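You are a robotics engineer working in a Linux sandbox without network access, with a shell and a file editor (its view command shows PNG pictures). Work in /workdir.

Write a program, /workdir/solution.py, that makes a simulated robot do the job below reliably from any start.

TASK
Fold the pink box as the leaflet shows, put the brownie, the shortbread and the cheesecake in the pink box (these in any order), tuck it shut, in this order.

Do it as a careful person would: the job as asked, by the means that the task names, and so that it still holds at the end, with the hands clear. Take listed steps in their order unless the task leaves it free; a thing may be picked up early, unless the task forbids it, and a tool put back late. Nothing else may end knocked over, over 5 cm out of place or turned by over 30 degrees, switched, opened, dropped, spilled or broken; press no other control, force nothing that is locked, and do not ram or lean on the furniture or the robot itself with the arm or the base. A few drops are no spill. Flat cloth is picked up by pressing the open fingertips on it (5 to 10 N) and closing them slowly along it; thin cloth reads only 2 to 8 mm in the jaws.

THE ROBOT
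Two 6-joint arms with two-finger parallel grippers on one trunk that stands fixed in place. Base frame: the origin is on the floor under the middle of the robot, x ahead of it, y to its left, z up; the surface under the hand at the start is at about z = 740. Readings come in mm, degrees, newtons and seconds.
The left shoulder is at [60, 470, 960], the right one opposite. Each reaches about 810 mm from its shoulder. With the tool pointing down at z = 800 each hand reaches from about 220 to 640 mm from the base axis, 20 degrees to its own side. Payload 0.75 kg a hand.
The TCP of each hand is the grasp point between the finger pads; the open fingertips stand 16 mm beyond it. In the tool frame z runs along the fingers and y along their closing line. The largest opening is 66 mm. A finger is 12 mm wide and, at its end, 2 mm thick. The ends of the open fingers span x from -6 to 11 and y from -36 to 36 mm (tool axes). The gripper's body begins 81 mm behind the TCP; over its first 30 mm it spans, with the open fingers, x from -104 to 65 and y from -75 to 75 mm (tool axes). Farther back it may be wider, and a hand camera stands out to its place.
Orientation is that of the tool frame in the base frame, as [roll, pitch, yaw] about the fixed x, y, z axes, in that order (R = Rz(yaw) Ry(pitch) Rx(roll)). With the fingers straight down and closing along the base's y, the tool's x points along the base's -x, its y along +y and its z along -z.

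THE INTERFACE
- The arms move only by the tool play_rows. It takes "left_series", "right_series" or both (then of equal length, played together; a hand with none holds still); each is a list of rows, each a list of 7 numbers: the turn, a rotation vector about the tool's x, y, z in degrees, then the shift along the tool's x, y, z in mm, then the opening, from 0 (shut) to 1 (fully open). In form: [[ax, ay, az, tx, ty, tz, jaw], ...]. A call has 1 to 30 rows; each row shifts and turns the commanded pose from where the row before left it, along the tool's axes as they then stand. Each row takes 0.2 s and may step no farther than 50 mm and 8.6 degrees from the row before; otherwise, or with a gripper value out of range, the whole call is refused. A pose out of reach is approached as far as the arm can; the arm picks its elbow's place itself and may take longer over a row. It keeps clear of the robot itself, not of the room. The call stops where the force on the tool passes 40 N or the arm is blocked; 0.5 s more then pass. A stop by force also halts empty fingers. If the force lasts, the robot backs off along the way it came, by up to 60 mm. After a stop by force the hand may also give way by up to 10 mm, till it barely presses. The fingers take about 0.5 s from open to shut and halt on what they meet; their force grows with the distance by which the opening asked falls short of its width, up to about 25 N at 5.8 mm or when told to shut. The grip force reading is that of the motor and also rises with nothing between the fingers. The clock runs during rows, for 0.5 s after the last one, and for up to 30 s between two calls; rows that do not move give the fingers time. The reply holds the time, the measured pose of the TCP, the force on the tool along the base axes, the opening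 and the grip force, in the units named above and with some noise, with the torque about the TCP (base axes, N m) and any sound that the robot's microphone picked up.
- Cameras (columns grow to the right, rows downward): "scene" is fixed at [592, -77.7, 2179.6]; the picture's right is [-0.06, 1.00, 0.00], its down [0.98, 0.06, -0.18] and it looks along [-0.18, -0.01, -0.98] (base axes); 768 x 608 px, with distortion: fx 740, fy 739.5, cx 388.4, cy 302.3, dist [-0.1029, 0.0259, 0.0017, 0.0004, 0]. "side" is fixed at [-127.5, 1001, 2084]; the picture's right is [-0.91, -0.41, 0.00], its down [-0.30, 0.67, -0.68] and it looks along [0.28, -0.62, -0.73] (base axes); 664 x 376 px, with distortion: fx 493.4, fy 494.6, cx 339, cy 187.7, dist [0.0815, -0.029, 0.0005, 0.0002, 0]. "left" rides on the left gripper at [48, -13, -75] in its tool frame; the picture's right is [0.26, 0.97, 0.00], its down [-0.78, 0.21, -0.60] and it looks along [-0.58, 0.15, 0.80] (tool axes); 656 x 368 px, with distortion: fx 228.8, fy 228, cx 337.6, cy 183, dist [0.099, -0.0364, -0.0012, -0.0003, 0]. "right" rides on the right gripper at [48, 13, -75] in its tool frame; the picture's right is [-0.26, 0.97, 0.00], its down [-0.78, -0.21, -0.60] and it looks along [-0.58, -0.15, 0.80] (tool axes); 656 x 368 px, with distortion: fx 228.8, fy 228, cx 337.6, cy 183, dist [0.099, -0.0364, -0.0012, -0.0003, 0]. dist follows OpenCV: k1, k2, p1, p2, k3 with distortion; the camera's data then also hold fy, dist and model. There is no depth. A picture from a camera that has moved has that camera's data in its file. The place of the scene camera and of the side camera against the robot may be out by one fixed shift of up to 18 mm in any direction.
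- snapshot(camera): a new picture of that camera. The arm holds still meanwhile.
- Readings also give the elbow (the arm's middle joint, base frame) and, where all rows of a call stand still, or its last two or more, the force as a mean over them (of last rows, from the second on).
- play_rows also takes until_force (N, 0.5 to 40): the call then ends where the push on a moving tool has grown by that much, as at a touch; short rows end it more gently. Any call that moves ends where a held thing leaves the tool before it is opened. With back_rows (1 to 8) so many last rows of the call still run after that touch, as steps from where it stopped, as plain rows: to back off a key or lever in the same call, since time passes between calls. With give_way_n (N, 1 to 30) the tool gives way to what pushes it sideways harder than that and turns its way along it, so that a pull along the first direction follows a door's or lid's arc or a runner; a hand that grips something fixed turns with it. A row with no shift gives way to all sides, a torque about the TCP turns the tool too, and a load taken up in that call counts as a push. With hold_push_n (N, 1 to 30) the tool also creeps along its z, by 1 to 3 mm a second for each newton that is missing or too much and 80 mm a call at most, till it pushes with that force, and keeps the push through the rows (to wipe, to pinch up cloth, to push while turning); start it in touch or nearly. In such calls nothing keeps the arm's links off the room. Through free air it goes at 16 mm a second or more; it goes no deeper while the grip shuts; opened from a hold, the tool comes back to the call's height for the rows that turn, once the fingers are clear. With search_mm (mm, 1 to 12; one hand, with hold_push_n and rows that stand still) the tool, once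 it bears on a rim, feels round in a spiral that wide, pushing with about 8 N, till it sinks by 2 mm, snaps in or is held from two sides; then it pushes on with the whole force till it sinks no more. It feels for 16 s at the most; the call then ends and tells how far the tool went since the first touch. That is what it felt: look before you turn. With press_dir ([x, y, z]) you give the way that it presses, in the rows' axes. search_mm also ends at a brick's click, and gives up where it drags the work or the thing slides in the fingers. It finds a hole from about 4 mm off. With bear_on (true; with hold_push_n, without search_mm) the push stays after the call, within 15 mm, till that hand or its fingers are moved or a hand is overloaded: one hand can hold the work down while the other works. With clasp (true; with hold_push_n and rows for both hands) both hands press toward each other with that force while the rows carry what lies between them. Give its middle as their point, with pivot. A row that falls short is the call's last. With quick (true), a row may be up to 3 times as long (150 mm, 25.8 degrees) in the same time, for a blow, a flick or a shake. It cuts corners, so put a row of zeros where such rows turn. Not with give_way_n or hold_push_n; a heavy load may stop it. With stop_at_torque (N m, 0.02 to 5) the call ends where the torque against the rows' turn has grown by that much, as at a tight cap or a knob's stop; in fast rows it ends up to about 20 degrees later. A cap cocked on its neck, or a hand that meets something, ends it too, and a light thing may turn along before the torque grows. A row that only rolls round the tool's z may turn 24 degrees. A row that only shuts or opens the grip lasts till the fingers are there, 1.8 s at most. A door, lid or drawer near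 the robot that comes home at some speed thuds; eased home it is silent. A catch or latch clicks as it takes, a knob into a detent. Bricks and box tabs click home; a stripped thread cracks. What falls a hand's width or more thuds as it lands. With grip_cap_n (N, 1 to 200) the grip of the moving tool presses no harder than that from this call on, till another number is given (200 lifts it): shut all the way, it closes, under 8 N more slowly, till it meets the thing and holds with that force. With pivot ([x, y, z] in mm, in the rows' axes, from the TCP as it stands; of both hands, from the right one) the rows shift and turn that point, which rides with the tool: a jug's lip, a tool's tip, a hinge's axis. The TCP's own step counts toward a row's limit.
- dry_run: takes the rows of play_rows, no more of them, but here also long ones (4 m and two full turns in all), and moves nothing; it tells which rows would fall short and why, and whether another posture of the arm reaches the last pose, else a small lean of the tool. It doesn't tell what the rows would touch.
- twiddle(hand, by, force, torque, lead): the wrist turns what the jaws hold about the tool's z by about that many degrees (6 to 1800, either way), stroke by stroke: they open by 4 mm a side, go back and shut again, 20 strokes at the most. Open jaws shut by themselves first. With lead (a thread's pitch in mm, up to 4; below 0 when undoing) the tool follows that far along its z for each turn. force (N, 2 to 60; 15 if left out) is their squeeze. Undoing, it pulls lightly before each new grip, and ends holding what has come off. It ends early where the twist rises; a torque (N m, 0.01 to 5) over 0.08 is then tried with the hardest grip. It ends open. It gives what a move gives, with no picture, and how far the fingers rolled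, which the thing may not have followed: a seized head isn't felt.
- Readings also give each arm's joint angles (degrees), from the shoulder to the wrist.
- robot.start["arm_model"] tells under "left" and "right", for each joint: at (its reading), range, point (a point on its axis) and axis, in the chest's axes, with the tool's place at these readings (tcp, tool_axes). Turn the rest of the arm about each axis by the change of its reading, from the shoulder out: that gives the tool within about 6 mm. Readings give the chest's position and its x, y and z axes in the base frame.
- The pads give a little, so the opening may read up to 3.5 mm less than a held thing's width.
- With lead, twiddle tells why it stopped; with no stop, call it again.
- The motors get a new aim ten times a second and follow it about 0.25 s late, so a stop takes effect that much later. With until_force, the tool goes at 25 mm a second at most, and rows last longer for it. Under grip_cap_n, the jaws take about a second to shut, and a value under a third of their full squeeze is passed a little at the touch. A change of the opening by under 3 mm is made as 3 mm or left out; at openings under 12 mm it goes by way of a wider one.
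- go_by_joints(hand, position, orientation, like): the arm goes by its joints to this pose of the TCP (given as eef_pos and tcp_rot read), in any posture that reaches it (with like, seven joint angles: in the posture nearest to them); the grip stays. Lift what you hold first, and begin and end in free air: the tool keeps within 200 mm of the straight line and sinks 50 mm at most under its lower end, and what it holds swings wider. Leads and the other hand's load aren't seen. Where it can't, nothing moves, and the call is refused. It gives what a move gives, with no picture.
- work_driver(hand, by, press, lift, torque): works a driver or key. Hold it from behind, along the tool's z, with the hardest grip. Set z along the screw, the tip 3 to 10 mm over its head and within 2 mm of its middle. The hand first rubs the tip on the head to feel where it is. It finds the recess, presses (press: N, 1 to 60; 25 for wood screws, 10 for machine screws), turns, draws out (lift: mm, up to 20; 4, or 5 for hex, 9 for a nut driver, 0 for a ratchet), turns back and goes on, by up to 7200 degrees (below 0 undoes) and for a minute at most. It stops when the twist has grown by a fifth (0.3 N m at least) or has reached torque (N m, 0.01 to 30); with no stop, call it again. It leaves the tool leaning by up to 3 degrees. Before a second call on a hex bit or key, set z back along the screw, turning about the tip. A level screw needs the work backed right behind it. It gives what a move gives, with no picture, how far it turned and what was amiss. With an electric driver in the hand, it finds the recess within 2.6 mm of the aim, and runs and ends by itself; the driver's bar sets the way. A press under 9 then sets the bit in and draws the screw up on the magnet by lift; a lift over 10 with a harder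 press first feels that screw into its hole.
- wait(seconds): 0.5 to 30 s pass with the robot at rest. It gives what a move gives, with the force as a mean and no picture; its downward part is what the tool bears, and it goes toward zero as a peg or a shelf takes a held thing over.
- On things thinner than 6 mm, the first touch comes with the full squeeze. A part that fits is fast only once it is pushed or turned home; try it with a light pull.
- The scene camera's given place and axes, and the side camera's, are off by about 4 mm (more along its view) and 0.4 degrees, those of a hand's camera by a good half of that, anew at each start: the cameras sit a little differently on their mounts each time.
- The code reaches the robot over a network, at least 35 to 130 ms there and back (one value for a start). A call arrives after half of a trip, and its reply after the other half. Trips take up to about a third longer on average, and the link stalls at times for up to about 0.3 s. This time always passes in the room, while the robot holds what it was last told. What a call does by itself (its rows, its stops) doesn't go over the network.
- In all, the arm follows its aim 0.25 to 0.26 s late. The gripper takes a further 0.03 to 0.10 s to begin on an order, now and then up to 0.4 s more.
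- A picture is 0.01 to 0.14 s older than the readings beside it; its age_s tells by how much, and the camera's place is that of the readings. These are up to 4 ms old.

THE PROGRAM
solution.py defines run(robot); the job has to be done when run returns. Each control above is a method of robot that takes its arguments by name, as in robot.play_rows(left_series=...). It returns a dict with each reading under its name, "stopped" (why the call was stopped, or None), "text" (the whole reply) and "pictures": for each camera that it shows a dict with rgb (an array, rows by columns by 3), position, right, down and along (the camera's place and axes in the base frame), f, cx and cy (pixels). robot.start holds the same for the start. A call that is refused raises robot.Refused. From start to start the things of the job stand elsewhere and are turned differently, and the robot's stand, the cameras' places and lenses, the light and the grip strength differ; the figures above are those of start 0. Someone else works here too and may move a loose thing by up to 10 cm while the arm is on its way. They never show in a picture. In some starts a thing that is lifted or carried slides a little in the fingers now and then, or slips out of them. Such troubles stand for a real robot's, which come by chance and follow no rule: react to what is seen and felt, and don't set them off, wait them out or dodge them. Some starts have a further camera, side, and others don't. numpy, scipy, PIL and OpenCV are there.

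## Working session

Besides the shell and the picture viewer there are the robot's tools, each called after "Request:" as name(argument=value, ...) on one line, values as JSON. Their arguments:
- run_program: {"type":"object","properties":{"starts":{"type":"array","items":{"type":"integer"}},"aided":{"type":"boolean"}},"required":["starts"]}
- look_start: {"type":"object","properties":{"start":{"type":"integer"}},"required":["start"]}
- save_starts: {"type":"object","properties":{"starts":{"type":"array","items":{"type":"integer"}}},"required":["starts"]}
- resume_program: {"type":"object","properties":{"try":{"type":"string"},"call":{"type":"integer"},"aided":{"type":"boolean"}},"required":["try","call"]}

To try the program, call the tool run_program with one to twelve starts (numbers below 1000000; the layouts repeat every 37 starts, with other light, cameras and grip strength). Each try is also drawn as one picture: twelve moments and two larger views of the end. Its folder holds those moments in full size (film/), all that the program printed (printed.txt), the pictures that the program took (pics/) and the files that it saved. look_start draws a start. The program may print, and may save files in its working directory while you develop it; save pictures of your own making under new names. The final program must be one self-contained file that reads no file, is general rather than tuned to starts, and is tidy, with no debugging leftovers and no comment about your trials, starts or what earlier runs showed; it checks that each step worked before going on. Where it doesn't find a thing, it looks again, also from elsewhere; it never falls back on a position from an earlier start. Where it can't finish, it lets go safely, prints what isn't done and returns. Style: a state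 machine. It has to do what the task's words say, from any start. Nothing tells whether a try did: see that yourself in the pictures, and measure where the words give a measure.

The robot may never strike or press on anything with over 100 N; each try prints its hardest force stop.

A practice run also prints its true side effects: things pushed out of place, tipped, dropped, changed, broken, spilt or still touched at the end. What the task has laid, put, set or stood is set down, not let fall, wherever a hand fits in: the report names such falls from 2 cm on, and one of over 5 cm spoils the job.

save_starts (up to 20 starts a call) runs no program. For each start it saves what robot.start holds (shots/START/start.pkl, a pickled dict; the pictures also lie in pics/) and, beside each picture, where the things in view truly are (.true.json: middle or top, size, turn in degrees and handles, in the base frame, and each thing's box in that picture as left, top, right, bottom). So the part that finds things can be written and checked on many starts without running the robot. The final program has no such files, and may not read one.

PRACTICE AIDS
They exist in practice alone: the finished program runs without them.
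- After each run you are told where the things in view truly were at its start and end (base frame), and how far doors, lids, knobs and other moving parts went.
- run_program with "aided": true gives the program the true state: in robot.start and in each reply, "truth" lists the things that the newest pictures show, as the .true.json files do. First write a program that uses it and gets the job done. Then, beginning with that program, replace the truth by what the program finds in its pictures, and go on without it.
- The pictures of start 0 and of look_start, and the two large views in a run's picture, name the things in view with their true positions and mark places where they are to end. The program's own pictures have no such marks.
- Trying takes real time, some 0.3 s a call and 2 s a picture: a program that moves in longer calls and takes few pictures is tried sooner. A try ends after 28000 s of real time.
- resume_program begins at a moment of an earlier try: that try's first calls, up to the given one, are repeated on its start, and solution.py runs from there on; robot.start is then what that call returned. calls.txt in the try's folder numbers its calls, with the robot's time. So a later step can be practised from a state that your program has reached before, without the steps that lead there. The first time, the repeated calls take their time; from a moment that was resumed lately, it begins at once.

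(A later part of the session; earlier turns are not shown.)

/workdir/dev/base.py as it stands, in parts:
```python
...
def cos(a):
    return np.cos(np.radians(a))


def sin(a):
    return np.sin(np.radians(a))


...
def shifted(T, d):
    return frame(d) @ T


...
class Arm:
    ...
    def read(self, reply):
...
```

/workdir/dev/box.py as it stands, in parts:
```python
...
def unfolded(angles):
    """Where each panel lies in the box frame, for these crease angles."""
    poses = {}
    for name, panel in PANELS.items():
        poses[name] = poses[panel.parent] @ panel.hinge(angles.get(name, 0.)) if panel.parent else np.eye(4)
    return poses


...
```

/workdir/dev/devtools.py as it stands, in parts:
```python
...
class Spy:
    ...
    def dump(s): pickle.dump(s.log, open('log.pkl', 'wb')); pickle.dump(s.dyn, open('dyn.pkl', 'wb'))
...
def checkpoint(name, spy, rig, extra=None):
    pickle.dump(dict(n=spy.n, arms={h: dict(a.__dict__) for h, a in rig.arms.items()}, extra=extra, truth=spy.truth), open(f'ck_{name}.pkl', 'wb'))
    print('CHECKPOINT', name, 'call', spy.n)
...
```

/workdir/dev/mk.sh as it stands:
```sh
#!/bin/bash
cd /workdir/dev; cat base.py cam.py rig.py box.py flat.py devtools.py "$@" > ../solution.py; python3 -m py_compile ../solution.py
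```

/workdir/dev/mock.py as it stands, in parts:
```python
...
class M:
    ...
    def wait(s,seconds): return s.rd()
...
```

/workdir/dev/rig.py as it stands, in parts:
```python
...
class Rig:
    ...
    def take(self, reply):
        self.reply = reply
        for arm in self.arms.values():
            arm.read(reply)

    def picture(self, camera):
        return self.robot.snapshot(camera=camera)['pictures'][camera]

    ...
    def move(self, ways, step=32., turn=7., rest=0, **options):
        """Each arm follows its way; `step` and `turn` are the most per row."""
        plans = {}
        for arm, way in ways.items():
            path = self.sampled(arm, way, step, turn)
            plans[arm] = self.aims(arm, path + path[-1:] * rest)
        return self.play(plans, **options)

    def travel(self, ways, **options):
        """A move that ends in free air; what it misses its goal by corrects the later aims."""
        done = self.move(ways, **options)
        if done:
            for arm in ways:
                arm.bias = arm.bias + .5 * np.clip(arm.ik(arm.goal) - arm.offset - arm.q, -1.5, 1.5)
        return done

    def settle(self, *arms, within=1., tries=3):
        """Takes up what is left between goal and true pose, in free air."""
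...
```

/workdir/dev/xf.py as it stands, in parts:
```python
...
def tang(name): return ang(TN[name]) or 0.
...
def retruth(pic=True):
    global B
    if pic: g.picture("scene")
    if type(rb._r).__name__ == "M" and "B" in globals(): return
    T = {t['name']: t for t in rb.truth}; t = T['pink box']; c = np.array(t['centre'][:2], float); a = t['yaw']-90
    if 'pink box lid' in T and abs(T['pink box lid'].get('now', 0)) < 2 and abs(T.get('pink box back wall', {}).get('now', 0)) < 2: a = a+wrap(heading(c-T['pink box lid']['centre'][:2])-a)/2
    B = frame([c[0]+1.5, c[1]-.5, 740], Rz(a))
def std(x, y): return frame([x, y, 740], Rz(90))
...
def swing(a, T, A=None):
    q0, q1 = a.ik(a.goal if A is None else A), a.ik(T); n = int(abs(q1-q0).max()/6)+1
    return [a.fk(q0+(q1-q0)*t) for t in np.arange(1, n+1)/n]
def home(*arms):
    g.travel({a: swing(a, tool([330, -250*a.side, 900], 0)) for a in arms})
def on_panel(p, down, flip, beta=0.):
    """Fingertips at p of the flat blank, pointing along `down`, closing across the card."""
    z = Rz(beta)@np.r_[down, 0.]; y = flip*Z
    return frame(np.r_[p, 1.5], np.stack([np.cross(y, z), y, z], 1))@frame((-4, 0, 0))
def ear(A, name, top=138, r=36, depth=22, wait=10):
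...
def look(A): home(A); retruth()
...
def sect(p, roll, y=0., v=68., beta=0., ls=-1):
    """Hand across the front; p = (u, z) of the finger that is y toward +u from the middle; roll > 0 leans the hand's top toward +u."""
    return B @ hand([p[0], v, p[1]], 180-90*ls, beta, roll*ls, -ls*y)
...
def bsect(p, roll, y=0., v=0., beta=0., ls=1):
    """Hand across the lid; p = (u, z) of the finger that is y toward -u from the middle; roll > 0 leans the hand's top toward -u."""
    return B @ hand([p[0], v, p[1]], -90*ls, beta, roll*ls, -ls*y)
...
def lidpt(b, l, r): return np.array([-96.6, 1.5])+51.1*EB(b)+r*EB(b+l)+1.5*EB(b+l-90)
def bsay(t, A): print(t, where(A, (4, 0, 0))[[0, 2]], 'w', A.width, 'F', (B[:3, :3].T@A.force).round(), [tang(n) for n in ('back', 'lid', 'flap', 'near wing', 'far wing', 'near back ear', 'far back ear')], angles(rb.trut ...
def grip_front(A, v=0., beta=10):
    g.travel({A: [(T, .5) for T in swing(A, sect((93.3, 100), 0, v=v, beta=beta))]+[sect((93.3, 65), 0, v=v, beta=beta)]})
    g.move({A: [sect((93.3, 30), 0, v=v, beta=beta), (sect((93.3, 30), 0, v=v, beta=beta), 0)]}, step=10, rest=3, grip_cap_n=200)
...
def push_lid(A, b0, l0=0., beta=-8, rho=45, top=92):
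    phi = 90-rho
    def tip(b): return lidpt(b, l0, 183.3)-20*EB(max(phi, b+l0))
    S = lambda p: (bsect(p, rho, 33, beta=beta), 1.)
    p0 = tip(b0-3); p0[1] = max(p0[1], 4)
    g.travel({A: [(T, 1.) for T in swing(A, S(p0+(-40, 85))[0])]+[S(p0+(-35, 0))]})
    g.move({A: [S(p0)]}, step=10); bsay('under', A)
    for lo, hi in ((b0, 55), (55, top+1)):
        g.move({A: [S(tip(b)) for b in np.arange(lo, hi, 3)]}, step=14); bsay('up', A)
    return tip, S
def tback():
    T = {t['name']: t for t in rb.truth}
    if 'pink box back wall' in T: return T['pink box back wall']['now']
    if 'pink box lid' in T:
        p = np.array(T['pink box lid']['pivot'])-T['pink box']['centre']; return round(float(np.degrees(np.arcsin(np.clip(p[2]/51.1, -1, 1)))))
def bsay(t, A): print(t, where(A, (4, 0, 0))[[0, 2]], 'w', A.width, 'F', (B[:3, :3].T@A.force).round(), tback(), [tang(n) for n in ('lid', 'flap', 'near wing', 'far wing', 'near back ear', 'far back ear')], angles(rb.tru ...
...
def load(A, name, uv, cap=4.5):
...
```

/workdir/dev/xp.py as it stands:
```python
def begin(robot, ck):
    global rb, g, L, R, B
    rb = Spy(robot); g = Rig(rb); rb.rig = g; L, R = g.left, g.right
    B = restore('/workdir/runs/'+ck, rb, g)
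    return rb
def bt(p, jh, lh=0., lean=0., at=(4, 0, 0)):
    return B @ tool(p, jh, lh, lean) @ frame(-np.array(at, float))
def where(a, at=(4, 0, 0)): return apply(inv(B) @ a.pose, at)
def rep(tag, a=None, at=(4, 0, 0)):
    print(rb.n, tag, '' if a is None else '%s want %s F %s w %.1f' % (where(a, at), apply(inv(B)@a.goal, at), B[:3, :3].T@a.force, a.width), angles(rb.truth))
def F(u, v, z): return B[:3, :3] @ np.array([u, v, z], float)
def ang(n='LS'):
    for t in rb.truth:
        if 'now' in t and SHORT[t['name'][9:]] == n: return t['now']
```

Request:
resume_program(try="060_start23", call=405, aided=true)

```text
start 23: the program ran to its end; ended at 1374 s after 29 calls; force stops 0; side effects: treat box front is still touched; treat box inner is still touched; picture: runs/063_start23/film.png
truly, at the start (base frame, mm): pink box middle [396.0, -62.0, 741.0], turned 178.0 degrees; brownie middle [436.0, 206.0, 751.0], turned -148.0 degrees; pink box inside top [396.0, -64.0, 743.0], turned 178.0 degrees; shortbread middle [308.0, 267.0, 749.0], turned -5.0 degrees; cheesecake middle [529.0, 270.0, 751.0], turned 179.0 degrees; pink box right side middle [279.0, -57.0, 741.0], turned to 0.0 degrees (shut 90.0, open 0.0); pink box front wall middle [401.0, 60.0, 741.0], turned to -0.0 degrees (shut 90.0, open 0.0); pink box back wall middle [391.0, -184.0, 741.0], turned to -0.0 degrees (shut 90.0, open 0.0); pink box right front ear middle [284.0, 65.0, 741.0], turned to -0.0 degrees (shut 90.0, open 0.0); pink box right back ear middle [274.0, -179.0, 741.0], turned to 0.0 degrees (shut 90.0, open 0.0); pink box wall top middle [402.0, 89.0, 741.0], turned to -0.0 degrees (shut 90.0, open 0.0); pink box left side middle [513.0, -67.0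, 741.0], turned to 0.0 degrees (shut 90.0, open 0.0); pink box inner wall middle [404.0, 117.0, 741.0], turned to 0.0 degrees (shut 90.0, open 0.0); pink box left front ear middle [518.0, 55.0, 741.0], turned to -0.0 degrees (shut 90.0, open 0.0); pink box left back ear middle [508.0, -189.0, 741.0], turned to 0.0 degrees (shut 90.0, open 0.0); pink box lid middle [386.0, -301.0, 741.0], turned to 0.0 degrees (shut 90.0, open 0.0)
truly, at the end (base frame, mm): pink box middle [400.0, -17.0, 741.0], turned 175.0 degrees; brownie middle [436.0, 206.0, 751.0], turned -148.0 degrees; pink box inside top [400.0, -18.0, 743.0], turned 175.0 degrees; shortbread middle [308.0, 267.0, 749.0], turned -5.0 degrees; cheesecake middle [529.0, 270.0, 751.0], turned 179.0 degrees; pink box left front ear middle [471.0, 71.0, 768.0], turned to 89.6 degrees (shut 90.0, open 0.0); pink box wall top middle [408.0, 76.0, 793.0], turned to 78.9 degrees (shut 90.0, open 0.0); pink box inner wall middle [408.0, 73.0, 769.0], turned to 101.5 degrees (shut 90.0, open 0.0); pink box front wall middle [408.0, 80.0, 767.0], turned to 89.7 degrees (shut 90.0, open 0.0); pink box left side middle [492.0, -25.0, 767.0], turned to 88.7 degrees (shut 90.0, open 0.0); pink box right lid wing middle [289.0, -250.0, 761.0], turned to 82.8 degrees (shut 90.0, open 0.0); pink box right side middle [308.0, -8.0, 767.0], turned to 88.7 degrees (shut 90.0, open 0.0); pink box lid middle [378.0, -255.0, 742.0], turned to -0.0 degrees (shut 90.0, open 0.0); pink box lid flap middle [370.0, -349.0, 762.0], turned to 82.2 degrees (shut 90.0, open 0.0); pink box left back ear middle [455.0, -122.0, 768.0], turned to 75.2 degrees (shut 90.0, open 0.0); pink box right back ear middle [328.0, -104.0, 768.0], turned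 to 89.0 degrees (shut 90.0, open 0.0)
truly, parts that move: pink box right side turns from 90 (shut) to 0 (open) degrees: 0 at the start, 0 to 89.3 on the way, 88.7 at the end; pink box front wall turns from 90 (shut) to 0 (open) degrees: -0 at the start, -0 to 89.9 on the way, 89.7 at the end; pink box back wall turns from 90 (shut) to 0 (open) degrees: -0 at the start, -0.6 to -0 on the way, 0 at the end; pink box right front ear turns from 90 (shut) to 0 (open) degrees: -0 at the start, -0 to -0 on the way, -0 at the end; pink box right back ear turns from 90 (shut) to 0 (open) degrees: 0 at the start, 0 to 148.8 on the way, 89 at the end; pink box wall top turns from 90 (shut) to 0 (open) degrees: -0 at the start, -0 to 80.1 on the way, 78.9 at the end; pink box left side turns from 90 (shut) to 0 (open) degrees: 0 at the start, 0 to 88.9 on the way, 88.7 at the end; pink box inner wall turns from 90 (shut) to 0 (open) degrees: 0 at the start, 0 to 101.5 on the way, 101.5 at the end
# near back ear (1, 0) 19.812339851195276
80.7 88.9 yaw 84.0 w 1.8; 145.9 89.3 yaw 85.0 w 1.8; 413 rest  FW=90 WT=80 IW=101 LS=89 RS=89 lb=75 lf=90 rb=87 RW=83 | [400, -16, 741] y175 t0
# near back ear (1, 0) 19.693349938090076
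86.7 89.0 yaw 85.0 w 1.9; 147.3 88.9 yaw 85.0 w 1.8; 420 rest  FW=90 WT=79 IW=101 LS=89 RS=89 lb=75 lf=90 rb=88 RW=83 | [400, -17, 741] y175 t0
# near back ear (1, 0) 19.49018322752358
87.0 88.7 yaw 85.0 w 1.9; 148.8 89.0 yaw 85.0 w 1.8; 430 rest  FW=90 WT=79 IW=101 LS=89 RS=89 lb=75 lf=90 rb=89 RW=83 | [400, -17, 741] y175 t0
433 30  FW=90 WT=79 IW=101 LS=89 RS=89 lb=75 lf=90 rb=89 FL=82 RW=83 | [400, -17, 741] y175 t0
434 60  FW=90 WT=79 IW=102 LS=89 RS=89 lb=75 lf=90 rb=89 FL=82 RW=83 | [400, -17, 741] y175 t0
```

```bash
cd /workdir; cat >> dev/xf.py <<'E'
def raise_back(A, top=42, tilt=22):
    w = tang('near wing')
    def G(b, up=0., f=-1): return B@unfolded({'back': b, 'near wing': w})['near wing']@on_panel((-250, 108+up), (0, -1), f, tilt)
    g.travel({A: [(T, .45) for T in swing(A, G(0, 80))]+[G(0, 40)]})
    g.move({A: [G(0), (G(0), 0)]}, step=10, rest=2, grip_cap_n=200); bsay('grip', A)
    g.move({A: [(G(b), 0, F(-2*cos(b)+sin(b), 0, 2*sin(b)+cos(b))) for b in np.arange(0, top+1, 3)]}, step=14); bsay('lifted', A)
    g.take(rb.wait(seconds=8)); r = 14
    g.move({A: [G(b) for b in np.arange(top, r, -4)]+[(G(r), .5), G(r), G(r, 80)]}, step=14); g.picture('scene'); bsay('rest', A)
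    tip, S = push_lid(A, tback()+tang('lid'), top=96)
    g.take(rb.wait(seconds=10)); bsay('held', A)
    g.move({A: [S(tip(b)) for b in np.arange(92, 36, -4)]+[S(tip(36)+(-35, 0))]}, step=14); g.picture('scene'); bsay('rest', A)
E
cat > dev/f16.py <<'E'
def run(robot):
    global B
    begin(robot, '060_start23/ck_e.pkl')
    try:
        retruth(); grip_front(L, v=0)
        for n in ('near', 'far'):
            ear(R, n+' back ear', top=156); look(R)
        checkpoint('e', rb, g, B)
        raise_back(R)
        B = std(375, 35); g.move({L: [sect((93.3, 30), 0, v=0, beta=10)]}, step=14)
        g.move({L: [(L.goal, .5), L.goal, L.goal, shifted(L.goal, [0, 0, 70])]}, step=14); home(L); retruth(); bsay('free', R)
        checkpoint('l', rb, g, B)
        load(L, 'cheesecake', (-42, -38), 3); load(L, 'shortbread', (-42, 38), 3); load(L, 'brownie', (23, 0), 3)
        home(L); retruth(); bsay('loaded', R)
        checkpoint('k', rb, g, B)
    finally: rb.dump()
E
dev/mk.sh xp.py xf.py f16.py; python3 dev/mock.py
```

```text
mock ok
# near back ear (1, 0) 19.812339851195276
# far back ear (1, 8) 12.058444741983877
```

Request:
resume_program(try="060_start23", call=405, aided=true)

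```text
start 23: the program crashed; ended at 1237 s after 42 calls; force stops 0; side effects: cheesecake is still touched; cheesecake does not stay where it was left; picture: runs/064_start23/film.png
truly, at the start (base frame, mm): pink box middle [396.0, -62.0, 741.0], turned 178.0 degrees; brownie middle [436.0, 206.0, 751.0], turned -148.0 degrees; pink box inside top [396.0, -64.0, 743.0], turned 178.0 degrees; shortbread middle [308.0, 267.0, 749.0], turned -5.0 degrees; cheesecake middle [529.0, 270.0, 751.0], turned 179.0 degrees; pink box right side middle [279.0, -57.0, 741.0], turned to 0.0 degrees (shut 90.0, open 0.0); pink box front wall middle [401.0, 60.0, 741.0], turned to -0.0 degrees (shut 90.0, open 0.0); pink box back wall middle [391.0, -184.0, 741.0], turned to -0.0 degrees (shut 90.0, open 0.0); pink box right front ear middle [284.0, 65.0, 741.0], turned to -0.0 degrees (shut 90.0, open 0.0); pink box right back ear middle [274.0, -179.0, 741.0], turned to 0.0 degrees (shut 90.0, open 0.0); pink box wall top middle [402.0, 89.0, 741.0], turned to -0.0 degrees (shut 90.0, open 0.0); pink box left side middle [513.0, -67.0, 741.0], turned to 0.0 degrees (shut 90.0, open 0.0); pink box inner wall middle [404.0, 117.0, 741.0], turned to 0.0 degrees (shut 90.0, open 0.0); pink box left front ear middle [518.0, 55.0, 741.0], turned to -0.0 degrees (shut 90.0, open 0.0); pink box left back ear middle [508.0, -189.0, 741.0], turned to 0.0 degrees (shut 90.0, open 0.0); pink box lid middle [386.0, -301.0, 741.0], turned to 0.0 degrees (shut 90.0, open 0.0)
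truly, at the end (base frame, mm): pink box middle [377.0, 35.0, 741.0], turned -179.0 degrees; brownie middle [436.0, 206.0, 751.0], turned -148.0 degrees; pink box inside top [377.0, 33.0, 743.0], turned -179.0 degrees; shortbread middle [308.0, 267.0, 749.0], turned -5.0 degrees; cheesecake middle [418.0, -7.0, 772.0], turned -179.0 degrees; pink box left back ear middle [441.0, -61.0, 768.0], turned to 83.3 degrees (shut 90.0, open 0.0); pink box lid flap middle [379.0, -251.0, 874.0], turned to 82.3 degrees (shut 90.0, open 0.0); pink box left side middle [469.0, 35.0, 767.0], turned to 88.7 degrees (shut 90.0, open 0.0); pink box back wall middle [378.0, -88.0, 744.0], turned to 6.6 degrees (shut 90.0, open 0.0); pink box right back ear middle [314.0, -64.0, 768.0], turned to 80.0 degrees (shut 90.0, open 0.0); pink box inner wall middle [376.0, 124.0, 769.0], turned to 104.0 degrees (shut 90.0, open 0.0); pink box right side middle [284.0, 34.0, 767.0], turned to 88.6 degrees (shut 90.0, open 0.0); pink box wall top middle [376.0, 128.0, 793.0], turned to 74.9 degrees (shut 90.0, open 0.0); pink box front wall middle [376.0, 131.0, 767.0], turned to 89.7 degrees (shut 90.0, open 0.0); pink box lid middle [379.0, -187.0, 801.0], turned to 29.5 degrees (shut 90.0, open 0.0); pink box right front ear middle [313.0, 127.0, 768.0], turned to 89.6 degrees (shut 90.0, open 0.0)
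truly, parts that move: pink box right side turns from 90 (shut) to 0 (open) degrees: 0 at the start, 0 to 89 on the way, 88.6 at the end; pink box front wall turns from 90 (shut) to 0 (open) degrees: -0 at the start, -0 to 90.5 on the way, 89.7 at the end; pink box back wall turns from 90 (shut) to 0 (open) degrees: -0 at the start, -0.5 to 27.7 on the way, 6.6 at the end; pink box right front ear turns from 90 (shut) to 0 (open) degrees: -0 at the start, -0 to 89.6 on the way, 89.6 at the end; pink box right back ear turns from 90 (shut) to 0 (open) degrees: 0 at the start, 0 to 134.2 on the way, 80 at the end; pink box wall top turns from 90 (shut) to 0 (open) degrees: -0 at the start, -0 to 80.1 on the way, 74.9 at the end; pink box left side turns from 90 (shut) to 0 (open) degrees: 0 at the start, 0 to 88.9 on the way, 88.7 at the end; pink box inner wall turns from 90 (shut) to 0 (open) degrees: 0 at the start, 0 to 104.2 on the way, 104 at the end
# near back ear (1, 0) 19.812339851195276
80.4 89.0 yaw 84.0 w 1.9; 134.2 88.7 yaw 92.0 w 1.9; 413 rest  FW=90 WT=80 IW=101 LS=89 RS=89 lb=75 lf=90 rb=80 RW=83 | [403, -14, 741] y176 t0
# far back ear (1, 8) 14.480500439717492
74.0 88.8 yaw 85.0 w 1.8; 140.0 88.5 yaw 85.0 w 3.5; 420 rest  FW=90 WT=79 IW=102 LS=89 RS=89 lb=83 lf=90 rb=80 LW=79 | [405, -12, 744] y175 t2
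CHECKPOINT e call 422
grip [-249.4   24. ] w 1.9 F [-2.  2.  0.] -0.0 [0.2, 82.4, 81.5, 0.0, 79.9, 0.0]  [404, -13, 743] y175 t1;
lifted [-203.3  119.7] w 1.9 F [-8.  4. -1.] 23.9 [17.1, 82.4, 82.8, 0.0, 80.5, 0.0]  [405, -13, 747] y175 t3;
rest [-223.5  137.1] w 32.8 F [-1.  0. -3.] 4 [0.6, 82.4, 82.1, 0.0, 80.0, 83.3]  [405, -12, 742] y175 t0;
under [-294.3   27.6] w 65.9 F [-2.  4.  1.] 4.3 [0.6, 82.4, 82.1, 79.0, 0.0, 0.0]  [405, -12, 742] y175 t0;
up [-210.2  191.9] w 65.9 F [-1.  1. -5.] 29 [29.9, 82.4, 82.1, 79.0, 0.0, 83.3]  [405, -12, 743] y175 t1;
up [-66.3 235.7] w 65.9 F [-5.  5. -1.] 43 [63.5, 82.4, 82.1, 79.0, 0.0, 84.9]  [405, -13, 743] y175 t1;
held [-65.1 236.7] w 65.9 F [-3.  2.  0.] 42 [64.4, 82.3, 82.1, 79.0, 0.0, 84.9]  [405, -12, 741] y175 t0;
rest [-287.2  147.4] w 65.9 F [ 1. -1.  2.] 7 [30.1, 82.3, 82.1, 79.0, 0.0, 83.4]  [405, -12, 741] y175 t0;
free [-333.5  146.3] w 65.9 F [ 1. -0.  0.] 6.6 [29.5, 82.3, 82.1, 79.0, 80.0, 0.0]  [377, 35, 741] y-179 t0;
CHECKPOINT l call 440
cheesecake w 36.5 3.3; w 36.5; Traceback (most recent call last):
  File "<frozen runpy>", line 203, in _run_module_as_main
  File "<frozen runpy>", line 88, in _run_code
  File "solution.py", line 828, in run
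    load(L, 'cheesecake', (-42, -38), 3); load(L, 'shortbread', (-42, 38), 3); load(L, 'brownie', (23, 0), 3)
    ~~~~^^^^^^^^^^^^^^^^^^^^^^^^^^^^^^^^
  File "solution.py", line 803, in load
    g.move({A: [D(1), (D(0), 0, (0, 0, -1))]}, step=6); j = (A.width+8)/66
    ~~~~~~^^^^^^^^^^^^^^^^^^^^^^^^^^^^^^^^^^^^^^^^^^^^
  File "solution.py", line 297, in move
    plans[arm] = self.aims(arm, path + path[-1:] * rest)
                 ~~~~~~~~~^^^^^^^^^^^^^^^^^^^^^^^^^^^^^^
  File "solution.py", line 242, in aims
    raise Trouble('the %s arm cannot reach %s' % (arm.name, np.round(T[:3, 3])))
<run_path>.Trouble: the left arm cannot reach [421.  -7. 748.]
```

```bash
cd /workdir; cat > dev/f16.py <<'E'
def let_go(A): g.move({A: [(A.goal, .5), A.goal, A.goal, shifted(A.goal, [0, 0, 70])]}, step=14)
def run(robot):
    global B
    begin(robot, '060_start23/ck_e.pkl')
    try:
        retruth()
        for n, v in (('near', -45), ('far', 25)):
            grip_front(L, v=v); ear(R, n+' back ear', top=154, r=44, depth=18); look(R); let_go(L)
        grip_front(L); checkpoint('e', rb, g, B)
        raise_back(R)
        B = std(370, 50); g.move({L: [sect((93.3, 30), 0, v=0, beta=10)]}, step=14)
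        let_go(L); home(L); retruth(); bsay('free', R)
        checkpoint('l', rb, g, B)
        load(L, 'cheesecake', (-42, -38), 3); load(L, 'shortbread', (-42, 38), 3); load(L, 'brownie', (23, 0), 3)
        home(L); retruth(); bsay('loaded', R)
        checkpoint('k', rb, g, B)
    finally: rb.dump()
E
dev/mk.sh xp.py xf.py f16.py; python3 dev/mock.py
```

```text
mock ok
# near back ear (1, 0) 19.977351038677806
# far back ear (1, 8) 10.938280676558811
```

Request:
resume_program(try="060_start23", call=405, aided=true)

```text
start 23: the program ran to its end; ended at 1307 s after 74 calls; force stops 0; side effects: none; picture: runs/065_start23/film.png
truly, at the start (base frame, mm): pink box middle [396.0, -62.0, 741.0], turned 178.0 degrees; brownie middle [436.0, 206.0, 751.0], turned -148.0 degrees; pink box inside top [396.0, -64.0, 743.0], turned 178.0 degrees; shortbread middle [308.0, 267.0, 749.0], turned -5.0 degrees; cheesecake middle [529.0, 270.0, 751.0], turned 179.0 degrees; pink box right side middle [279.0, -57.0, 741.0], turned to 0.0 degrees (shut 90.0, open 0.0); pink box front wall middle [401.0, 60.0, 741.0], turned to -0.0 degrees (shut 90.0, open 0.0); pink box back wall middle [391.0, -184.0, 741.0], turned to -0.0 degrees (shut 90.0, open 0.0); pink box right front ear middle [284.0, 65.0, 741.0], turned to -0.0 degrees (shut 90.0, open 0.0); pink box right back ear middle [274.0, -179.0, 741.0], turned to 0.0 degrees (shut 90.0, open 0.0); pink box wall top middle [402.0, 89.0, 741.0], turned to -0.0 degrees (shut 90.0, open 0.0); pink box left side middle [513.0, -67.0, 741.0], turned to 0.0 degrees (shut 90.0, open 0.0); pink box inner wall middle [404.0, 117.0, 741.0], turned to 0.0 degrees (shut 90.0, open 0.0); pink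 box left front ear middle [518.0, 55.0, 741.0], turned to -0.0 degrees (shut 90.0, open 0.0); pink box left back ear middle [508.0, -189.0, 741.0], turned to 0.0 degrees (shut 90.0, open 0.0); pink box lid middle [386.0, -301.0, 741.0], turned to 0.0 degrees (shut 90.0, open 0.0)
truly, at the end (base frame, mm): pink box middle [372.0, 48.0, 741.0], turned -180.0 degrees; brownie middle [368.0, 73.0, 754.0], turned -91.0 degrees; pink box inside top [372.0, 46.0, 743.0], turned -180.0 degrees; shortbread middle [337.0, 10.0, 752.0], turned 0.0 degrees; cheesecake middle [410.0, 7.0, 754.0], turned 179.0 degrees; pink box lid flap middle [373.0, -237.0, 887.0], turned to 81.7 degrees (shut 90.0, open 0.0); pink box lid middle [373.0, -169.0, 819.0], turned to -1.2 degrees (shut 90.0, open 0.0); pink box wall top middle [371.0, 141.0, 794.0], turned to 74.0 degrees (shut 90.0, open 0.0); pink box right lid wing middle [283.0, -161.0, 837.0], turned to 82.6 degrees (shut 90.0, open 0.0); pink box left lid wing middle [464.0, -161.0, 837.0], turned to 78.9 degrees (shut 90.0, open 0.0); pink box right front ear middle [308.0, 141.0, 768.0], turned to 89.6 degrees (shut 90.0, open 0.0); pink box front wall middle [371.0, 145.0, 767.0], turned to 89.7 degrees (shut 90.0, open 0.0); pink box inner wall middle [371.0, 138.0, 769.0], turned to 104.9 degrees (shut 90.0, open 0.0); pink box right side middle [280.0, 47.0, 767.0], turned to 88.9 degrees (shut 90.0, open 0.0); pink box back wall middle [372.0, -70.0, 756.0], turned to 33.6 degrees (shut 90.0, open 0.0); pink box left side middle [464.0, 48.0, 767.0], turned to 88.6 degrees (shut 90.0, open 0.0)
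truly, parts that move: pink box right side turns from 90 (shut) to 0 (open) degrees: 0 at the start, 0 to 89 on the way, 88.9 at the end; pink box front wall turns from 90 (shut) to 0 (open) degrees: -0 at the start, -0 to 90.5 on the way, 89.7 at the end; pink box back wall turns from 90 (shut) to 0 (open) degrees: -0 at the start, -0.1 to 33.7 on the way, 33.6 at the end; pink box right front ear turns from 90 (shut) to 0 (open) degrees: -0 at the start, -0 to 89.6 on the way, 89.6 at the end; pink box right back ear turns from 90 (shut) to 0 (open) degrees: 0 at the start, 0 to 151.9 on the way, 90.6 at the end; pink box wall top turns from 90 (shut) to 0 (open) degrees: -0 at the start, -0 to 80.1 on the way, 74 at the end; pink box left side turns from 90 (shut) to 0 (open) degrees: 0 at the start, 0 to 88.9 on the way, 88.6 at the end; pink box inner wall turns from 90 (shut) to 0 (open) degrees: 0 at the start, 0 to 105.1 on the way, 104.9 at the end
# near back ear (1, 0) 19.977351038677806
79.6 88.9 yaw 84.0 w 1.8; 151.9 88.9 yaw 85.0 w 1.8; 413 rest  FW=90 WT=80 IW=101 LS=89 RS=89 lb=75 lf=90 rb=91 RW=83 | [400, -15, 741] y175 t0
# far back ear (1, 8) 15.346922724738693
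75.4 88.8 yaw 85.0 w 0.0; 172.0 88.7 yaw 85.0 w 0.0; 423 rest  FW=90 WT=78 IW=102 LS=89 RS=89 lb=103 lf=90 rb=91 LW=79 | [400, -15, 741] y175 t0
CHECKPOINT e call 428
grip [-248.    22.6] w 1.8 F [-3.  2.  4.] -0.0 [0.0, 82.3, 82.6, 0.0, 90.6, 0.0]  [400, -14, 742] y175 t0;
lifted [-201.6  119.4] w 1.8 F [-7.  2. -1.] 29.3 [11.2, 82.3, 83.2, 0.0, 90.6, 0.0]  [401, -16, 745] y175 t2;
rest [-223.1  133.8] w 32.8 F [-1. -0. -3.] 7 [-2.6, 82.3, 82.6, 0.0, 90.6, 102.9]  [401, -14, 741] y175 t0;
under [-293.5   27.3] w 65.8 F [-1.  4.  2.] 6.1 [-2.6, 82.3, 82.6, 79.0, 0.0, 0.0]  [401, -14, 741] y175 t0;
up [-209.6  192.3] w 65.9 F [-1.  1. -4.] 43 [11.6, 82.3, 82.6, 79.0, 0.0, 102.9]  [402, -14, 742] y175 t1;
up [-65.3 236.6] w 65.9 F [-4.  6. -0.] 86 [11.3, 82.3, 82.6, 79.0, 0.0, 102.9]  [402, -14, 742] y175 t0;
held [-63.5 237.5] w 65.9 F [-1.  1.  0.] 78 [9.5, 82.3, 82.6, 79.0, 0.0, 102.9]  [402, -14, 742] y176 t0;
rest [-286.3  148.2] w 65.8 F [ 1. -1.  1.] 36 [-0.6, 82.2, 82.6, 79.0, 0.0, 102.9]  [402, -14, 741] y176 t0;
free [-346.9  147.1] w 65.8 F [ 0. -0.  2.] 33.7 [-1.1, 81.7, 82.6, 79.0, 0.0, 0.0]  [372, 47, 741] y-180 t0;
CHECKPOINT l call 446
cheesecake w 36.5 2.6; w 36.5; [-39.5 -37.5  14. ]
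shortbread w 30.7 10.3; w 31.2; [-36.5  36.5  12. ]
brownie w 45.0 2.2; w 45.0; [26.5  5.5 14. ]
loaded [-349.   144.7] w 65.8 F [ 0. -0. -0.] 33.6 [-1.2, 81.7, 82.6, 78.9, 0.0, 0.0]  [372, 48, 741] y-180 t0;
CHECKPOINT k call 479
```

```bash
cd /workdir; cat >> dev/xf.py <<'E'
def let_go(A): g.move({A: [(A.goal, .5), A.goal, A.goal, shifted(A.goal, [0, 0, 70])]}, step=14)
def shut_pose(b, l, beta=-8, r=160, f=None):
    j = np.interp(l, (0, 30), (1, 0))
    return (bsect(lidpt(b, l, r), np.interp(l, (10, 80), (45, 15)), 33*j, beta=beta), j, f)
def csay(t, A): g.picture('scene'); bsay(t, A)
E
cat > dev/f17.py <<'E'
def run(robot):
    global B
    begin(robot, '065_start23/ck_k.pkl')
    try:
        retruth()
        push_lid(R, tback()+tang('lid'), top=92)
        for lo, hi in ((10, 25), (25, 40), (40, 50), (50, 60), (60, 68), (68, 76)):
            g.move({R: [shut_pose(88, l) for l in np.arange(lo, hi+1, 2)]}, step=10); csay('l %d' % hi, R)
            if hi == 40: checkpoint('m', rb, g, B)
        checkpoint('n', rb, g, B)
    finally: rb.dump()
E
dev/mk.sh xp.py xf.py f17.py; python3 dev/mock.py
```

```text
Traceback (most recent call last):
  File "/workdir/dev/mock.py", line 30, in <module>
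    with contextlib.redirect_stdout(f): runpy.run_path('/workdir/solution.py')['run'](M())
                                        ~~~~~~~~~~~~~~~~~~~~~~~~~~~~~~~~~~~~~~~~~~~~~^^^^^
  File "/workdir/solution.py", line 828, in run
    g.move({R: [shut_pose(88, l) for l in np.arange(lo, hi+1, 2)]}, step=10); csay('l %d' % hi, R)
    ~~~~~~^^^^^^^^^^^^^^^^^^^^^^^^^^^^^^^^^^^^^^^^^^^^^^^^^^^^^^^^^^^^^^^^^^
  File "/workdir/solution.py", line 297, in move
    plans[arm] = self.aims(arm, path + path[-1:] * rest)
                 ~~~~~~~~~^^^^^^^^^^^^^^^^^^^^^^^^^^^^^^
  File "/workdir/solution.py", line 242, in aims
    raise Trouble('the %s arm cannot reach %s' % (arm.name, np.round(T[:3, 3])))
<run_path>.Trouble: the right arm cannot reach [372.  95. 859.]
```

```bash
cd /workdir; sed -i 's/np.interp(l, (10, 80), (45, 15))/np.interp(l, (10, 80), (45, 40))/' dev/xf.py; dev/mk.sh xp.py xf.py f17.py; python3 dev/mock.py
```

```text
mock ok
```

Request:
resume_program(try="065_start23", call=479, aided=true)

```text
start 23: the program ran to its end; ended at 1327 s after 17 calls; force stops 0; side effects: treat box lid is still touched; picture: runs/066_start23/film.png
truly, at the start (base frame, mm): pink box middle [396.0, -62.0, 741.0], turned 178.0 degrees; brownie middle [436.0, 206.0, 751.0], turned -148.0 degrees; pink box inside top [396.0, -64.0, 743.0], turned 178.0 degrees; shortbread middle [308.0, 267.0, 749.0], turned -5.0 degrees; cheesecake middle [529.0, 270.0, 751.0], turned 179.0 degrees; pink box right side middle [279.0, -57.0, 741.0], turned to 0.0 degrees (shut 90.0, open 0.0); pink box front wall middle [401.0, 60.0, 741.0], turned to -0.0 degrees (shut 90.0, open 0.0); pink box back wall middle [391.0, -184.0, 741.0], turned to -0.0 degrees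 (shut 90.0, open 0.0); pink box right front ear middle [284.0, 65.0, 741.0], turned to -0.0 degrees (shut 90.0, open 0.0); pink box right back ear middle [274.0, -179.0, 741.0], turned to 0.0 degrees (shut 90.0, open 0.0); pink box wall top middle [402.0, 89.0, 741.0], turned to -0.0 degrees (shut 90.0, open 0.0); pink box left side middle [513.0, -67.0, 741.0], turned to 0.0 degrees (shut 90.0, open 0.0); pink box inner wall middle [404.0, 117.0, 741.0], turned to 0.0 degrees (shut 90.0, open 0.0); pink box left front ear middle [518.0, 55.0, 741.0], turned to -0.0 degrees (shut 90.0, open 0.0); pink box left back ear middle [508.0, -189.0, 741.0], turned to 0.0 degrees (shut 90.0, open 0.0); pink box lid middle [386.0, -301.0, 741.0], turned to 0.0 degrees (shut 90.0, open 0.0)
truly, at the end (base frame, mm): pink box middle [366.0, 407.0, 741.0], turned -177.0 degrees; brownie middle [361.0, 431.0, 754.0], turned -88.0 degrees; pink box inside top [366.0, 405.0, 743.0], turned -177.0 degrees; shortbread middle [333.0, 368.0, 752.0], turned 2.0 degrees; cheesecake middle [407.0, 368.0, 754.0], turned -178.0 degrees; pink box lid flap middle [381.0, 103.0, 857.0], turned to 83.0 degrees (shut 90.0, open 0.0); pink box lid middle [377.0, 181.0, 801.0], turned to -2.4 degrees (shut 90.0, open 0.0); pink box right lid wing middle [287.0, 181.0, 820.0], turned to 82.5 degrees (shut 90.0, open 0.0); pink box left lid wing middle [468.0, 190.0, 820.0], turned to 78.9 degrees (shut 90.0, open 0.0); pink box right back ear middle [307.0, 311.0, 768.0], turned to 90.4 degrees (shut 90.0, open 0.0); pink box back wall middle [372.0, 288.0, 753.0], turned to 26.0 degrees (shut 90.0, open 0.0); pink box left back ear middle [434.0, 320.0, 768.0], turned to 96.2 degrees (shut 90.0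, open 0.0); pink box right side middle [274.0, 403.0, 767.0], turned to 88.9 degrees (shut 90.0, open 0.0); pink box left side middle [458.0, 412.0, 767.0], turned to 88.6 degrees (shut 90.0, open 0.0); pink box wall top middle [362.0, 500.0, 794.0], turned to 74.0 degrees (shut 90.0, open 0.0); pink box inner wall middle [362.0, 497.0, 769.0], turned to 104.9 degrees (shut 90.0, open 0.0)
truly, parts that move: pink box right side turns from 90 (shut) to 0 (open) degrees: 0 at the start, 0 to 89 on the way, 88.9 at the end; pink box front wall turns from 90 (shut) to 0 (open) degrees: -0 at the start, -0 to 90.5 on the way, 89.7 at the end; pink box back wall turns from 90 (shut) to 0 (open) degrees: -0 at the start, -0.1 to 61.7 on the way, 26 at the end; pink box right front ear turns from 90 (shut) to 0 (open) degrees: -0 at the start, -0 to -0 on the way, -0 at the end; pink box right back ear turns from 90 (shut) to 0 (open) degrees: 0 at the start, 0 to 151.9 on the way, 90.4 at the end; pink box wall top turns from 90 (shut) to 0 (open) degrees: -0 at the start, -0 to 80.1 on the way, 74 at the end; pink box left side turns from 90 (shut) to 0 (open) degrees: 0 at the start, 0 to 88.9 on the way, 88.6 at the end; pink box inner wall turns from 90 (shut) to 0 (open) degrees: 0 at the start, 0 to 105.1 on the way, 104.9 at the end
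under [-267.   123.6] w 65.8 F [-3.  5.  2.] 30.5 [-1.2, 110.3, 82.6, 78.9, 90.5, 0.0]  [372, 74, 741] y-179 t0;
up [-208.   194.8] w 65.9 F [-1.  2. -3.] 45.9 [0.2, 83.2, 82.6, 78.9, 90.5, 0.0]  [372, 76, 741] y-179 t0;
up [-74.9 236.8] w 65.8 F [-6.  5.  2.] 61.7 [3.2, 83.1, 82.6, 78.9, 0.0, 0.0]  [372, 148, 741] y-178 t0;
l 25 [-39.9 202.7] w 13.1 F [-6.  5.  1.] 53 [2.6, 83.5, 82.6, 78.9, 90.4, 0.0]  [371, 233, 741] y-178 t0;
l 40 [ -8.8 177.2] w 0.0 F [-8.  5.  1.] 43.9 [1.2, 85.6, 82.6, 78.9, 90.4, 96.3]  [370, 296, 741] y-178 t0;
CHECKPOINT m call 488
l 50 [ 14.5 155.8] w 0.0 F [-9.  5.  1.] 37.6 [0.0, 86.3, 82.6, 78.9, 90.4, 96.3]  [368, 340, 741] y-177 t0;
l 60 [ 31.4 132.6] w 0.0 F [-9.  6.  1.] 31.3 [-1.2, 86.4, 82.5, 78.9, 90.4, 96.2]  [367, 375, 741] y-177 t0;
l 68 [ 41.9 111.1] w 0.0 F [-8.  6.  0.] 29.6 [-2.0, 83.2, 82.5, 78.9, 90.4, 96.2]  [367, 395, 741] y-177 t0;
l 76 [49.4 90.8] w 0.0 F [-8.  5.  1.] 26.0 [-2.4, 83.0, 82.5, 78.9, 90.4, 96.2]  [366, 407, 741] y-177 t0;
CHECKPOINT n call 496
```

```bash
cd /workdir; grep -l "flat w" runs/*/printed.txt; grep -h "flat w" runs/*/printed.txt | cut -c1-420; for r in $(grep -l "flat w" runs/*/printed.txt); do tail -14 $(dirname $r)/solution.py | grep -n "flat" ; done
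```

```text
runs/041_start23/printed.txt
runs/045_start23/printed.txt
in w 44.3 a [-0.3, 0.4, 17.1]; shut w 1.9 a [2.9, 13.8, 56.9]; top w 1.9 a [8.8, 13.5, 110.9]; open w 21.9 a [0.0, 3.2, 56.6]; flat w 35.8 a [0.0, 3.1, 54.7]; held w 36.0 a [0.0, 3.1, 54.7]; 201 rest  WT=3 IW=55 LS=80 RS=81 lb=74 lf=80 rb=78 rf=78 | [360, -321, 741] y-178 t0
carried w 1.8 in w 43.8 a 81.9; shut w 1.8 a 84.2; top w 1.9 a 134.8; open w 14.1 a 136.1; flat w 14.2 a 136.8; held w 14.1 a 136.8; 142 rest  LS=81 RS=79 lb=-1 rb=-1 rf=-1 RW=1 | [389, -146, 741] y-179 t0
in w 44.2 a 81.0; shut w 1.8 a 83.9; top w 1.9 a 134.7; open w 13.4 a 134.7; flat w 13.4 a 134.5; held w 13.3 a 131.4; 153 rest  LS=81 RS=79 lb=-1 lf=-1 rb=-1 LW=1 | [366, -226, 741] y-178 t0
12:    scoop(R, 'inner', 0, -1, 0, max(S(), 10), lag=5, top=135, fw=(0, 6), flat=180); look(R)
6:    scoop(R, 'near side', -60, -1, 0, 82, rho=5, top=136, flat=152, to=std(380, -150)); look(R)
7:    scoop(R, 'far side', -40, 1, 0, 81, rho=5, top=136, flat=152, to=std(380, -225)); look(R)
```

```bash
cd /workdir; python3 - <<'E'
s=open('dev/xf.py').read()
s=s.replace("""    p0 = tip(b0-3); p0[1] = max(p0[1], 4)
    g.travel({A: [(T, 1.) for T in swing(A, S(p0+(-40, 85))[0])]+[S(p0+(-35, 0))]})
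    g.move({A: [S(p0)]}, step=10)""","""    p0 = tip(b0); p0[1] = max(p0[1], 4)
    g.travel({A: [shifted(A.goal, [0, 0, 60])]}); g.travel({A: [(T, 1.) for T in swing(A, S(p0+(-24, 70))[0])]+[S(p0+(-24, 0))]})
    g.move({A: [S(p0)]}, step=10)""")
open('dev/xf.py','w').write(s)
E
cat >> dev/xf.py <<'E'
def horn(p, g_, f=None, v=0., beta=10): return (sect(p, 46, -g_/2, v=v, beta=beta), g_/66, f)
def straddle(A):
    g.travel({A: [(T, .6) for T in swing(A, horn((78, 110), 40)[0])]+[horn((78, 62), 40)]}); g.settle(A)
    g.move({A: [horn((78, 48), 40), horn((83, 47), 23, F(0, 0, -1.5))]}, step=4, rest=2); bsay('horn', A)
E
cat > dev/f17.py <<'E'
def run(robot):
    global B
    begin(robot, '065_start23/ck_k.pkl')
    try:
        retruth(); straddle(L)
        push_lid(R, tback()+tang('lid'), top=92)
        for lo, hi in ((10, 25), (25, 40), (40, 50), (50, 60), (60, 68), (68, 74), (74, 80)):
            g.move({R: [shut_pose(88, l) for l in np.arange(lo, hi+1, 2)]}, step=10); csay('l %d' % hi, R)
            if hi in (40, 60): checkpoint('m%d' % hi, rb, g, B)
        checkpoint('n', rb, g, B)
    finally: rb.dump()
E
dev/mk.sh xp.py xf.py f17.py; python3 dev/mock.py
```

```text
mock ok
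```

Request:
resume_program(try="065_start23", call=479, aided=true)

```text
start 23: the program ran to its end; ended at 1340 s after 24 calls; force stops 1, the hardest at 40 N; side effects: treat box front is still touched; treat box inner is still touched; treat box lid is still touched; treat box flap is still touched; picture: runs/067_start23/film.png
truly, at the start (base frame, mm): pink box middle [396.0, -62.0, 741.0], turned 178.0 degrees; brownie middle [436.0, 206.0, 751.0], turned -148.0 degrees; pink box inside top [396.0, -64.0, 743.0], turned 178.0 degrees; shortbread middle [308.0, 267.0, 749.0], turned -5.0 degrees; cheesecake middle [529.0, 270.0, 751.0], turned 179.0 degrees; pink box right side middle [279.0, -57.0, 741.0], turned to 0.0 degrees (shut 90.0, open 0.0); pink box front wall middle [401.0, 60.0, 741.0], turned to -0.0 degrees (shut 90.0, open 0.0); pink box back wall middle [391.0, -184.0, 741.0], turned to -0.0 degrees (shut 90.0, open 0.0); pink box right front ear middle [284.0, 65.0, 741.0], turned to -0.0 degrees (shut 90.0, open 0.0); pink box right back ear middle [274.0, -179.0, 741.0], turned to 0.0 degrees (shut 90.0, open 0.0); pink box wall top middle [402.0, 89.0, 741.0], turned to -0.0 degrees (shut 90.0, open 0.0); pink box left side middle [513.0, -67.0, 741.0], turned to 0.0 degrees (shut 90.0, open 0.0); pink box inner wall middle [404.0, 117.0, 741.0], turned to 0.0 degrees (shut 90.0, open 0.0); pink box left front ear middle [518.0, 55.0, 741.0], turned to -0.0 degrees (shut 90.0, open 0.0); pink box left back ear middle [508.0, -189.0, 741.0], turned to 0.0 degrees (shut 90.0, open 0.0); pink box lid middle [386.0, -301.0, 741.0], turned to 0.0 degrees (shut 90.0, open 0.0)
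truly, at the end (base frame, mm): pink box middle [389.0, 58.0, 741.0], turned -175.0 degrees; brownie middle [383.0, 86.0, 754.0], turned -85.0 degrees; pink box inside top [389.0, 57.0, 743.0], turned -175.0 degrees; shortbread middle [358.0, 20.0, 752.0], turned 4.0 degrees; cheesecake middle [432.0, 23.0, 754.0], turned -176.0 degrees; pink box wall top middle [381.0, 154.0, 795.0], turned to 36.6 degrees (shut 90.0, open 0.0); pink box front wall middle [381.0, 155.0, 767.0], turned to 88.3 degrees (shut 90.0, open 0.0); pink box inner wall middle [382.0, 135.0, 780.0], turned to 100.9 degrees (shut 90.0, open 0.0); pink box lid flap middle [390.0, 47.0, 872.0], turned to 96.8 degrees (shut 90.0, open 0.0); pink box right front ear middle [316.0, 146.0, 770.0], turned to 89.3 degrees (shut 90.0, open 0.0); pink box right side middle [295.0, 50.0, 767.0], turned to 84.8 degrees (shut 90.0, open 0.0); pink box left side middle [480.0, 66.0, 767.0], turned to 91.4 degrees (shut 90.0, open 0.0); pink box lid middle [396.0, -27.0, 820.0], turned to 120.6 degrees (shut 90.0, open 0.0); pink box right lid wing middle [295.0, -23.0, 813.0], turned to 45.7 degrees (shut 90.0, open 0.0); pink box left lid wing middle [491.0, -3.0, 810.0], turned to 63.1 degrees (shut 90.0, open 0.0); pink box right back ear middle [332.0, -40.0, 769.0], turned to 90.7 degrees (shut 90.0, open 0.0)
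truly, parts that move: pink box right side turns from 90 (shut) to 0 (open) degrees: 0 at the start, 0 to 88.9 on the way, 84.8 at the end; pink box front wall turns from 90 (shut) to 0 (open) degrees: -0 at the start, -0 to 90 on the way, 88.3 at the end; pink box back wall turns from 90 (shut) to 0 (open) degrees: -0 at the start, -0 to 90.5 on the way, 90.5 at the end; pink box right front ear turns from 90 (shut) to 0 (open) degrees: -0 at the start, -0 to 89.6 on the way, 89.3 at the end; pink box right back ear turns from 90 (shut) to 0 (open) degrees: 0 at the start, 0 to 90.7 on the way, 90.7 at the end; pink box wall top turns from 90 (shut) to 0 (open) degrees: -0 at the start, -0 to 74 on the way, 36.6 at the end; pink box left side turns from 90 (shut) to 0 (open) degrees: 0 at the start, 0 to 91.4 on the way, 91.4 at the end; pink box inner wall turns from 90 (shut) to 0 (open) degrees: 0 at the start, 0 to 106.6 on the way, 100.9 at the end
horn [91.9 39.3] w 22.6 F [ 1.  0. -3.] 35 [-1.2, 81.7, 82.6, 78.9, 0.0, 96.3]  [372, 48, 741] y-180 t0;
under [-256.4  138.3] w 65.8 F [-2.  4.  1.] 33.6 [-1.2, 81.7, 82.6, 78.9, 0.0, 0.0]  [372, 48, 742] y-180 t0;
up [-199.9  197.3] w 65.9 F [-1.  0. -3.] 53 [1.2, 81.7, 82.6, 78.9, 0.0, 96.3]  [372, 47, 741] y-180 t0;
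up [-73.6 235.2] w 65.9 F [-5.  5. -2.] 86 [6.5, 81.7, 82.6, 78.9, 0.0, 96.3]  [372, 47, 741] y-180 t0;
l 25 [-32.4 215.9] w 16.2 F [-3.  3.  7.] 90.5 [20.7, 110.5, 82.6, 78.9, 0.0, 0.0]  [372, 47, 741] y-180 t0;
l 40 [ -9.1 207.8] w 0.0 F [-17.   8.  17.] 78 [58.9, 83.3, 83.0, 77.1, 0.0, 96.3]  [386, 53, 746] y-175 t2;
CHECKPOINT m40 call 493
l 50 [ 22.5 220.5] w 0.0 F [-19.  10.  28.] 90 [58.1, 83.2, 83.0, 76.1, 0.0, 96.3]  [389, 55, 759] y-174 t11;
   !! 496 ['stopped in row 6 (right hand): the force on the tool passed its limit at 40 N (the readings are from after the stop); the commanded pose is now the measured one']
   STOP stopped in row 6 (right hand): the force on the tool passed its limit at 40 N (the readings are from after the stop); the commanded pose is now the measured one []
l 60 [ 35.9 217.3] w 0.0 F [ 7. -7.  1.] 64 [38.8, 83.0, 70.8, 64.4, 0.0, 96.2]  [386, 57, 741] y-176 t0;
CHECKPOINT m60 call 497
l 68 [ 43.5 156.7] w 0.0 F [-15.   7.  20.] 43 [74.6, 106.9, 67.4, 64.4, 0.0, 96.2]  [392, 60, 741] y-174 t0;
l 74 [ 54.7 115.8] w 0.0 F [-5.  3.  6.] 17 [111.6, 100.5, 57.0, 63.2, 90.7, 0.0]  [389, 58, 741] y-175 t0;
l 80 [ 62.8 102.9] w 0.0 F [-4.  3.  6.] 11 [120.6, 96.8, 45.7, 63.1, 90.7, 0.0]  [389, 58, 741] y-175 t0;
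CHECKPOINT n call 503
```

```bash
cd /workdir; cat dev/mont.py; ls runs/067_start23/film runs/067_start23/pics
```

```text
import sys,glob
from PIL import Image, ImageDraw
def mont(files,out,cols=2,scale=1.0,crop=None):
    ims=[Image.open(f).convert('RGB') for f in files]
    if crop: ims=[i.crop(crop) for i in ims]
    ims=[i.resize((int(i.width*scale),int(i.height*scale)),Image.LANCZOS) for i in ims]
    w=max(i.width for i in ims);h=max(i.height for i in ims)
    W=Image.new('RGB',(w*cols,h*((len(ims)+cols-1)//cols)))
    for k,(i,f) in enumerate(zip(ims,files)):
        ImageDraw.Draw(i).text((3,3),f.split('/')[-1],fill=(255,255,0))
        W.paste(i,(w*(k%cols),h*(k//cols)))
    W.save(out)
if __name__=='__main__':
    mont(sys.argv[4:],sys.argv[1],int(sys.argv[2]),float(sys.argv[3]))
runs/067_start23/film:
00_1307s.png
01_1307s.png
02_1307s.png
03_1328s.png
04_1330s.png
05_1332s.png
06_1332s.png
07_1333s.png
08_1337s.png
09_1338s.png
10_1340s.png
11_1340s.png

runs/067_start23/pics:
563_scene.json
563_scene.png
564_scene.json
564_scene.png
575_scene.json
575_scene.png
577_scene.json
577_scene.png
579_scene.json
579_scene.png
581_scene.json
581_scene.png
583_scene.json
583_scene.png
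585_scene.json
585_scene.png
587_scene.json
587_scene.png
```

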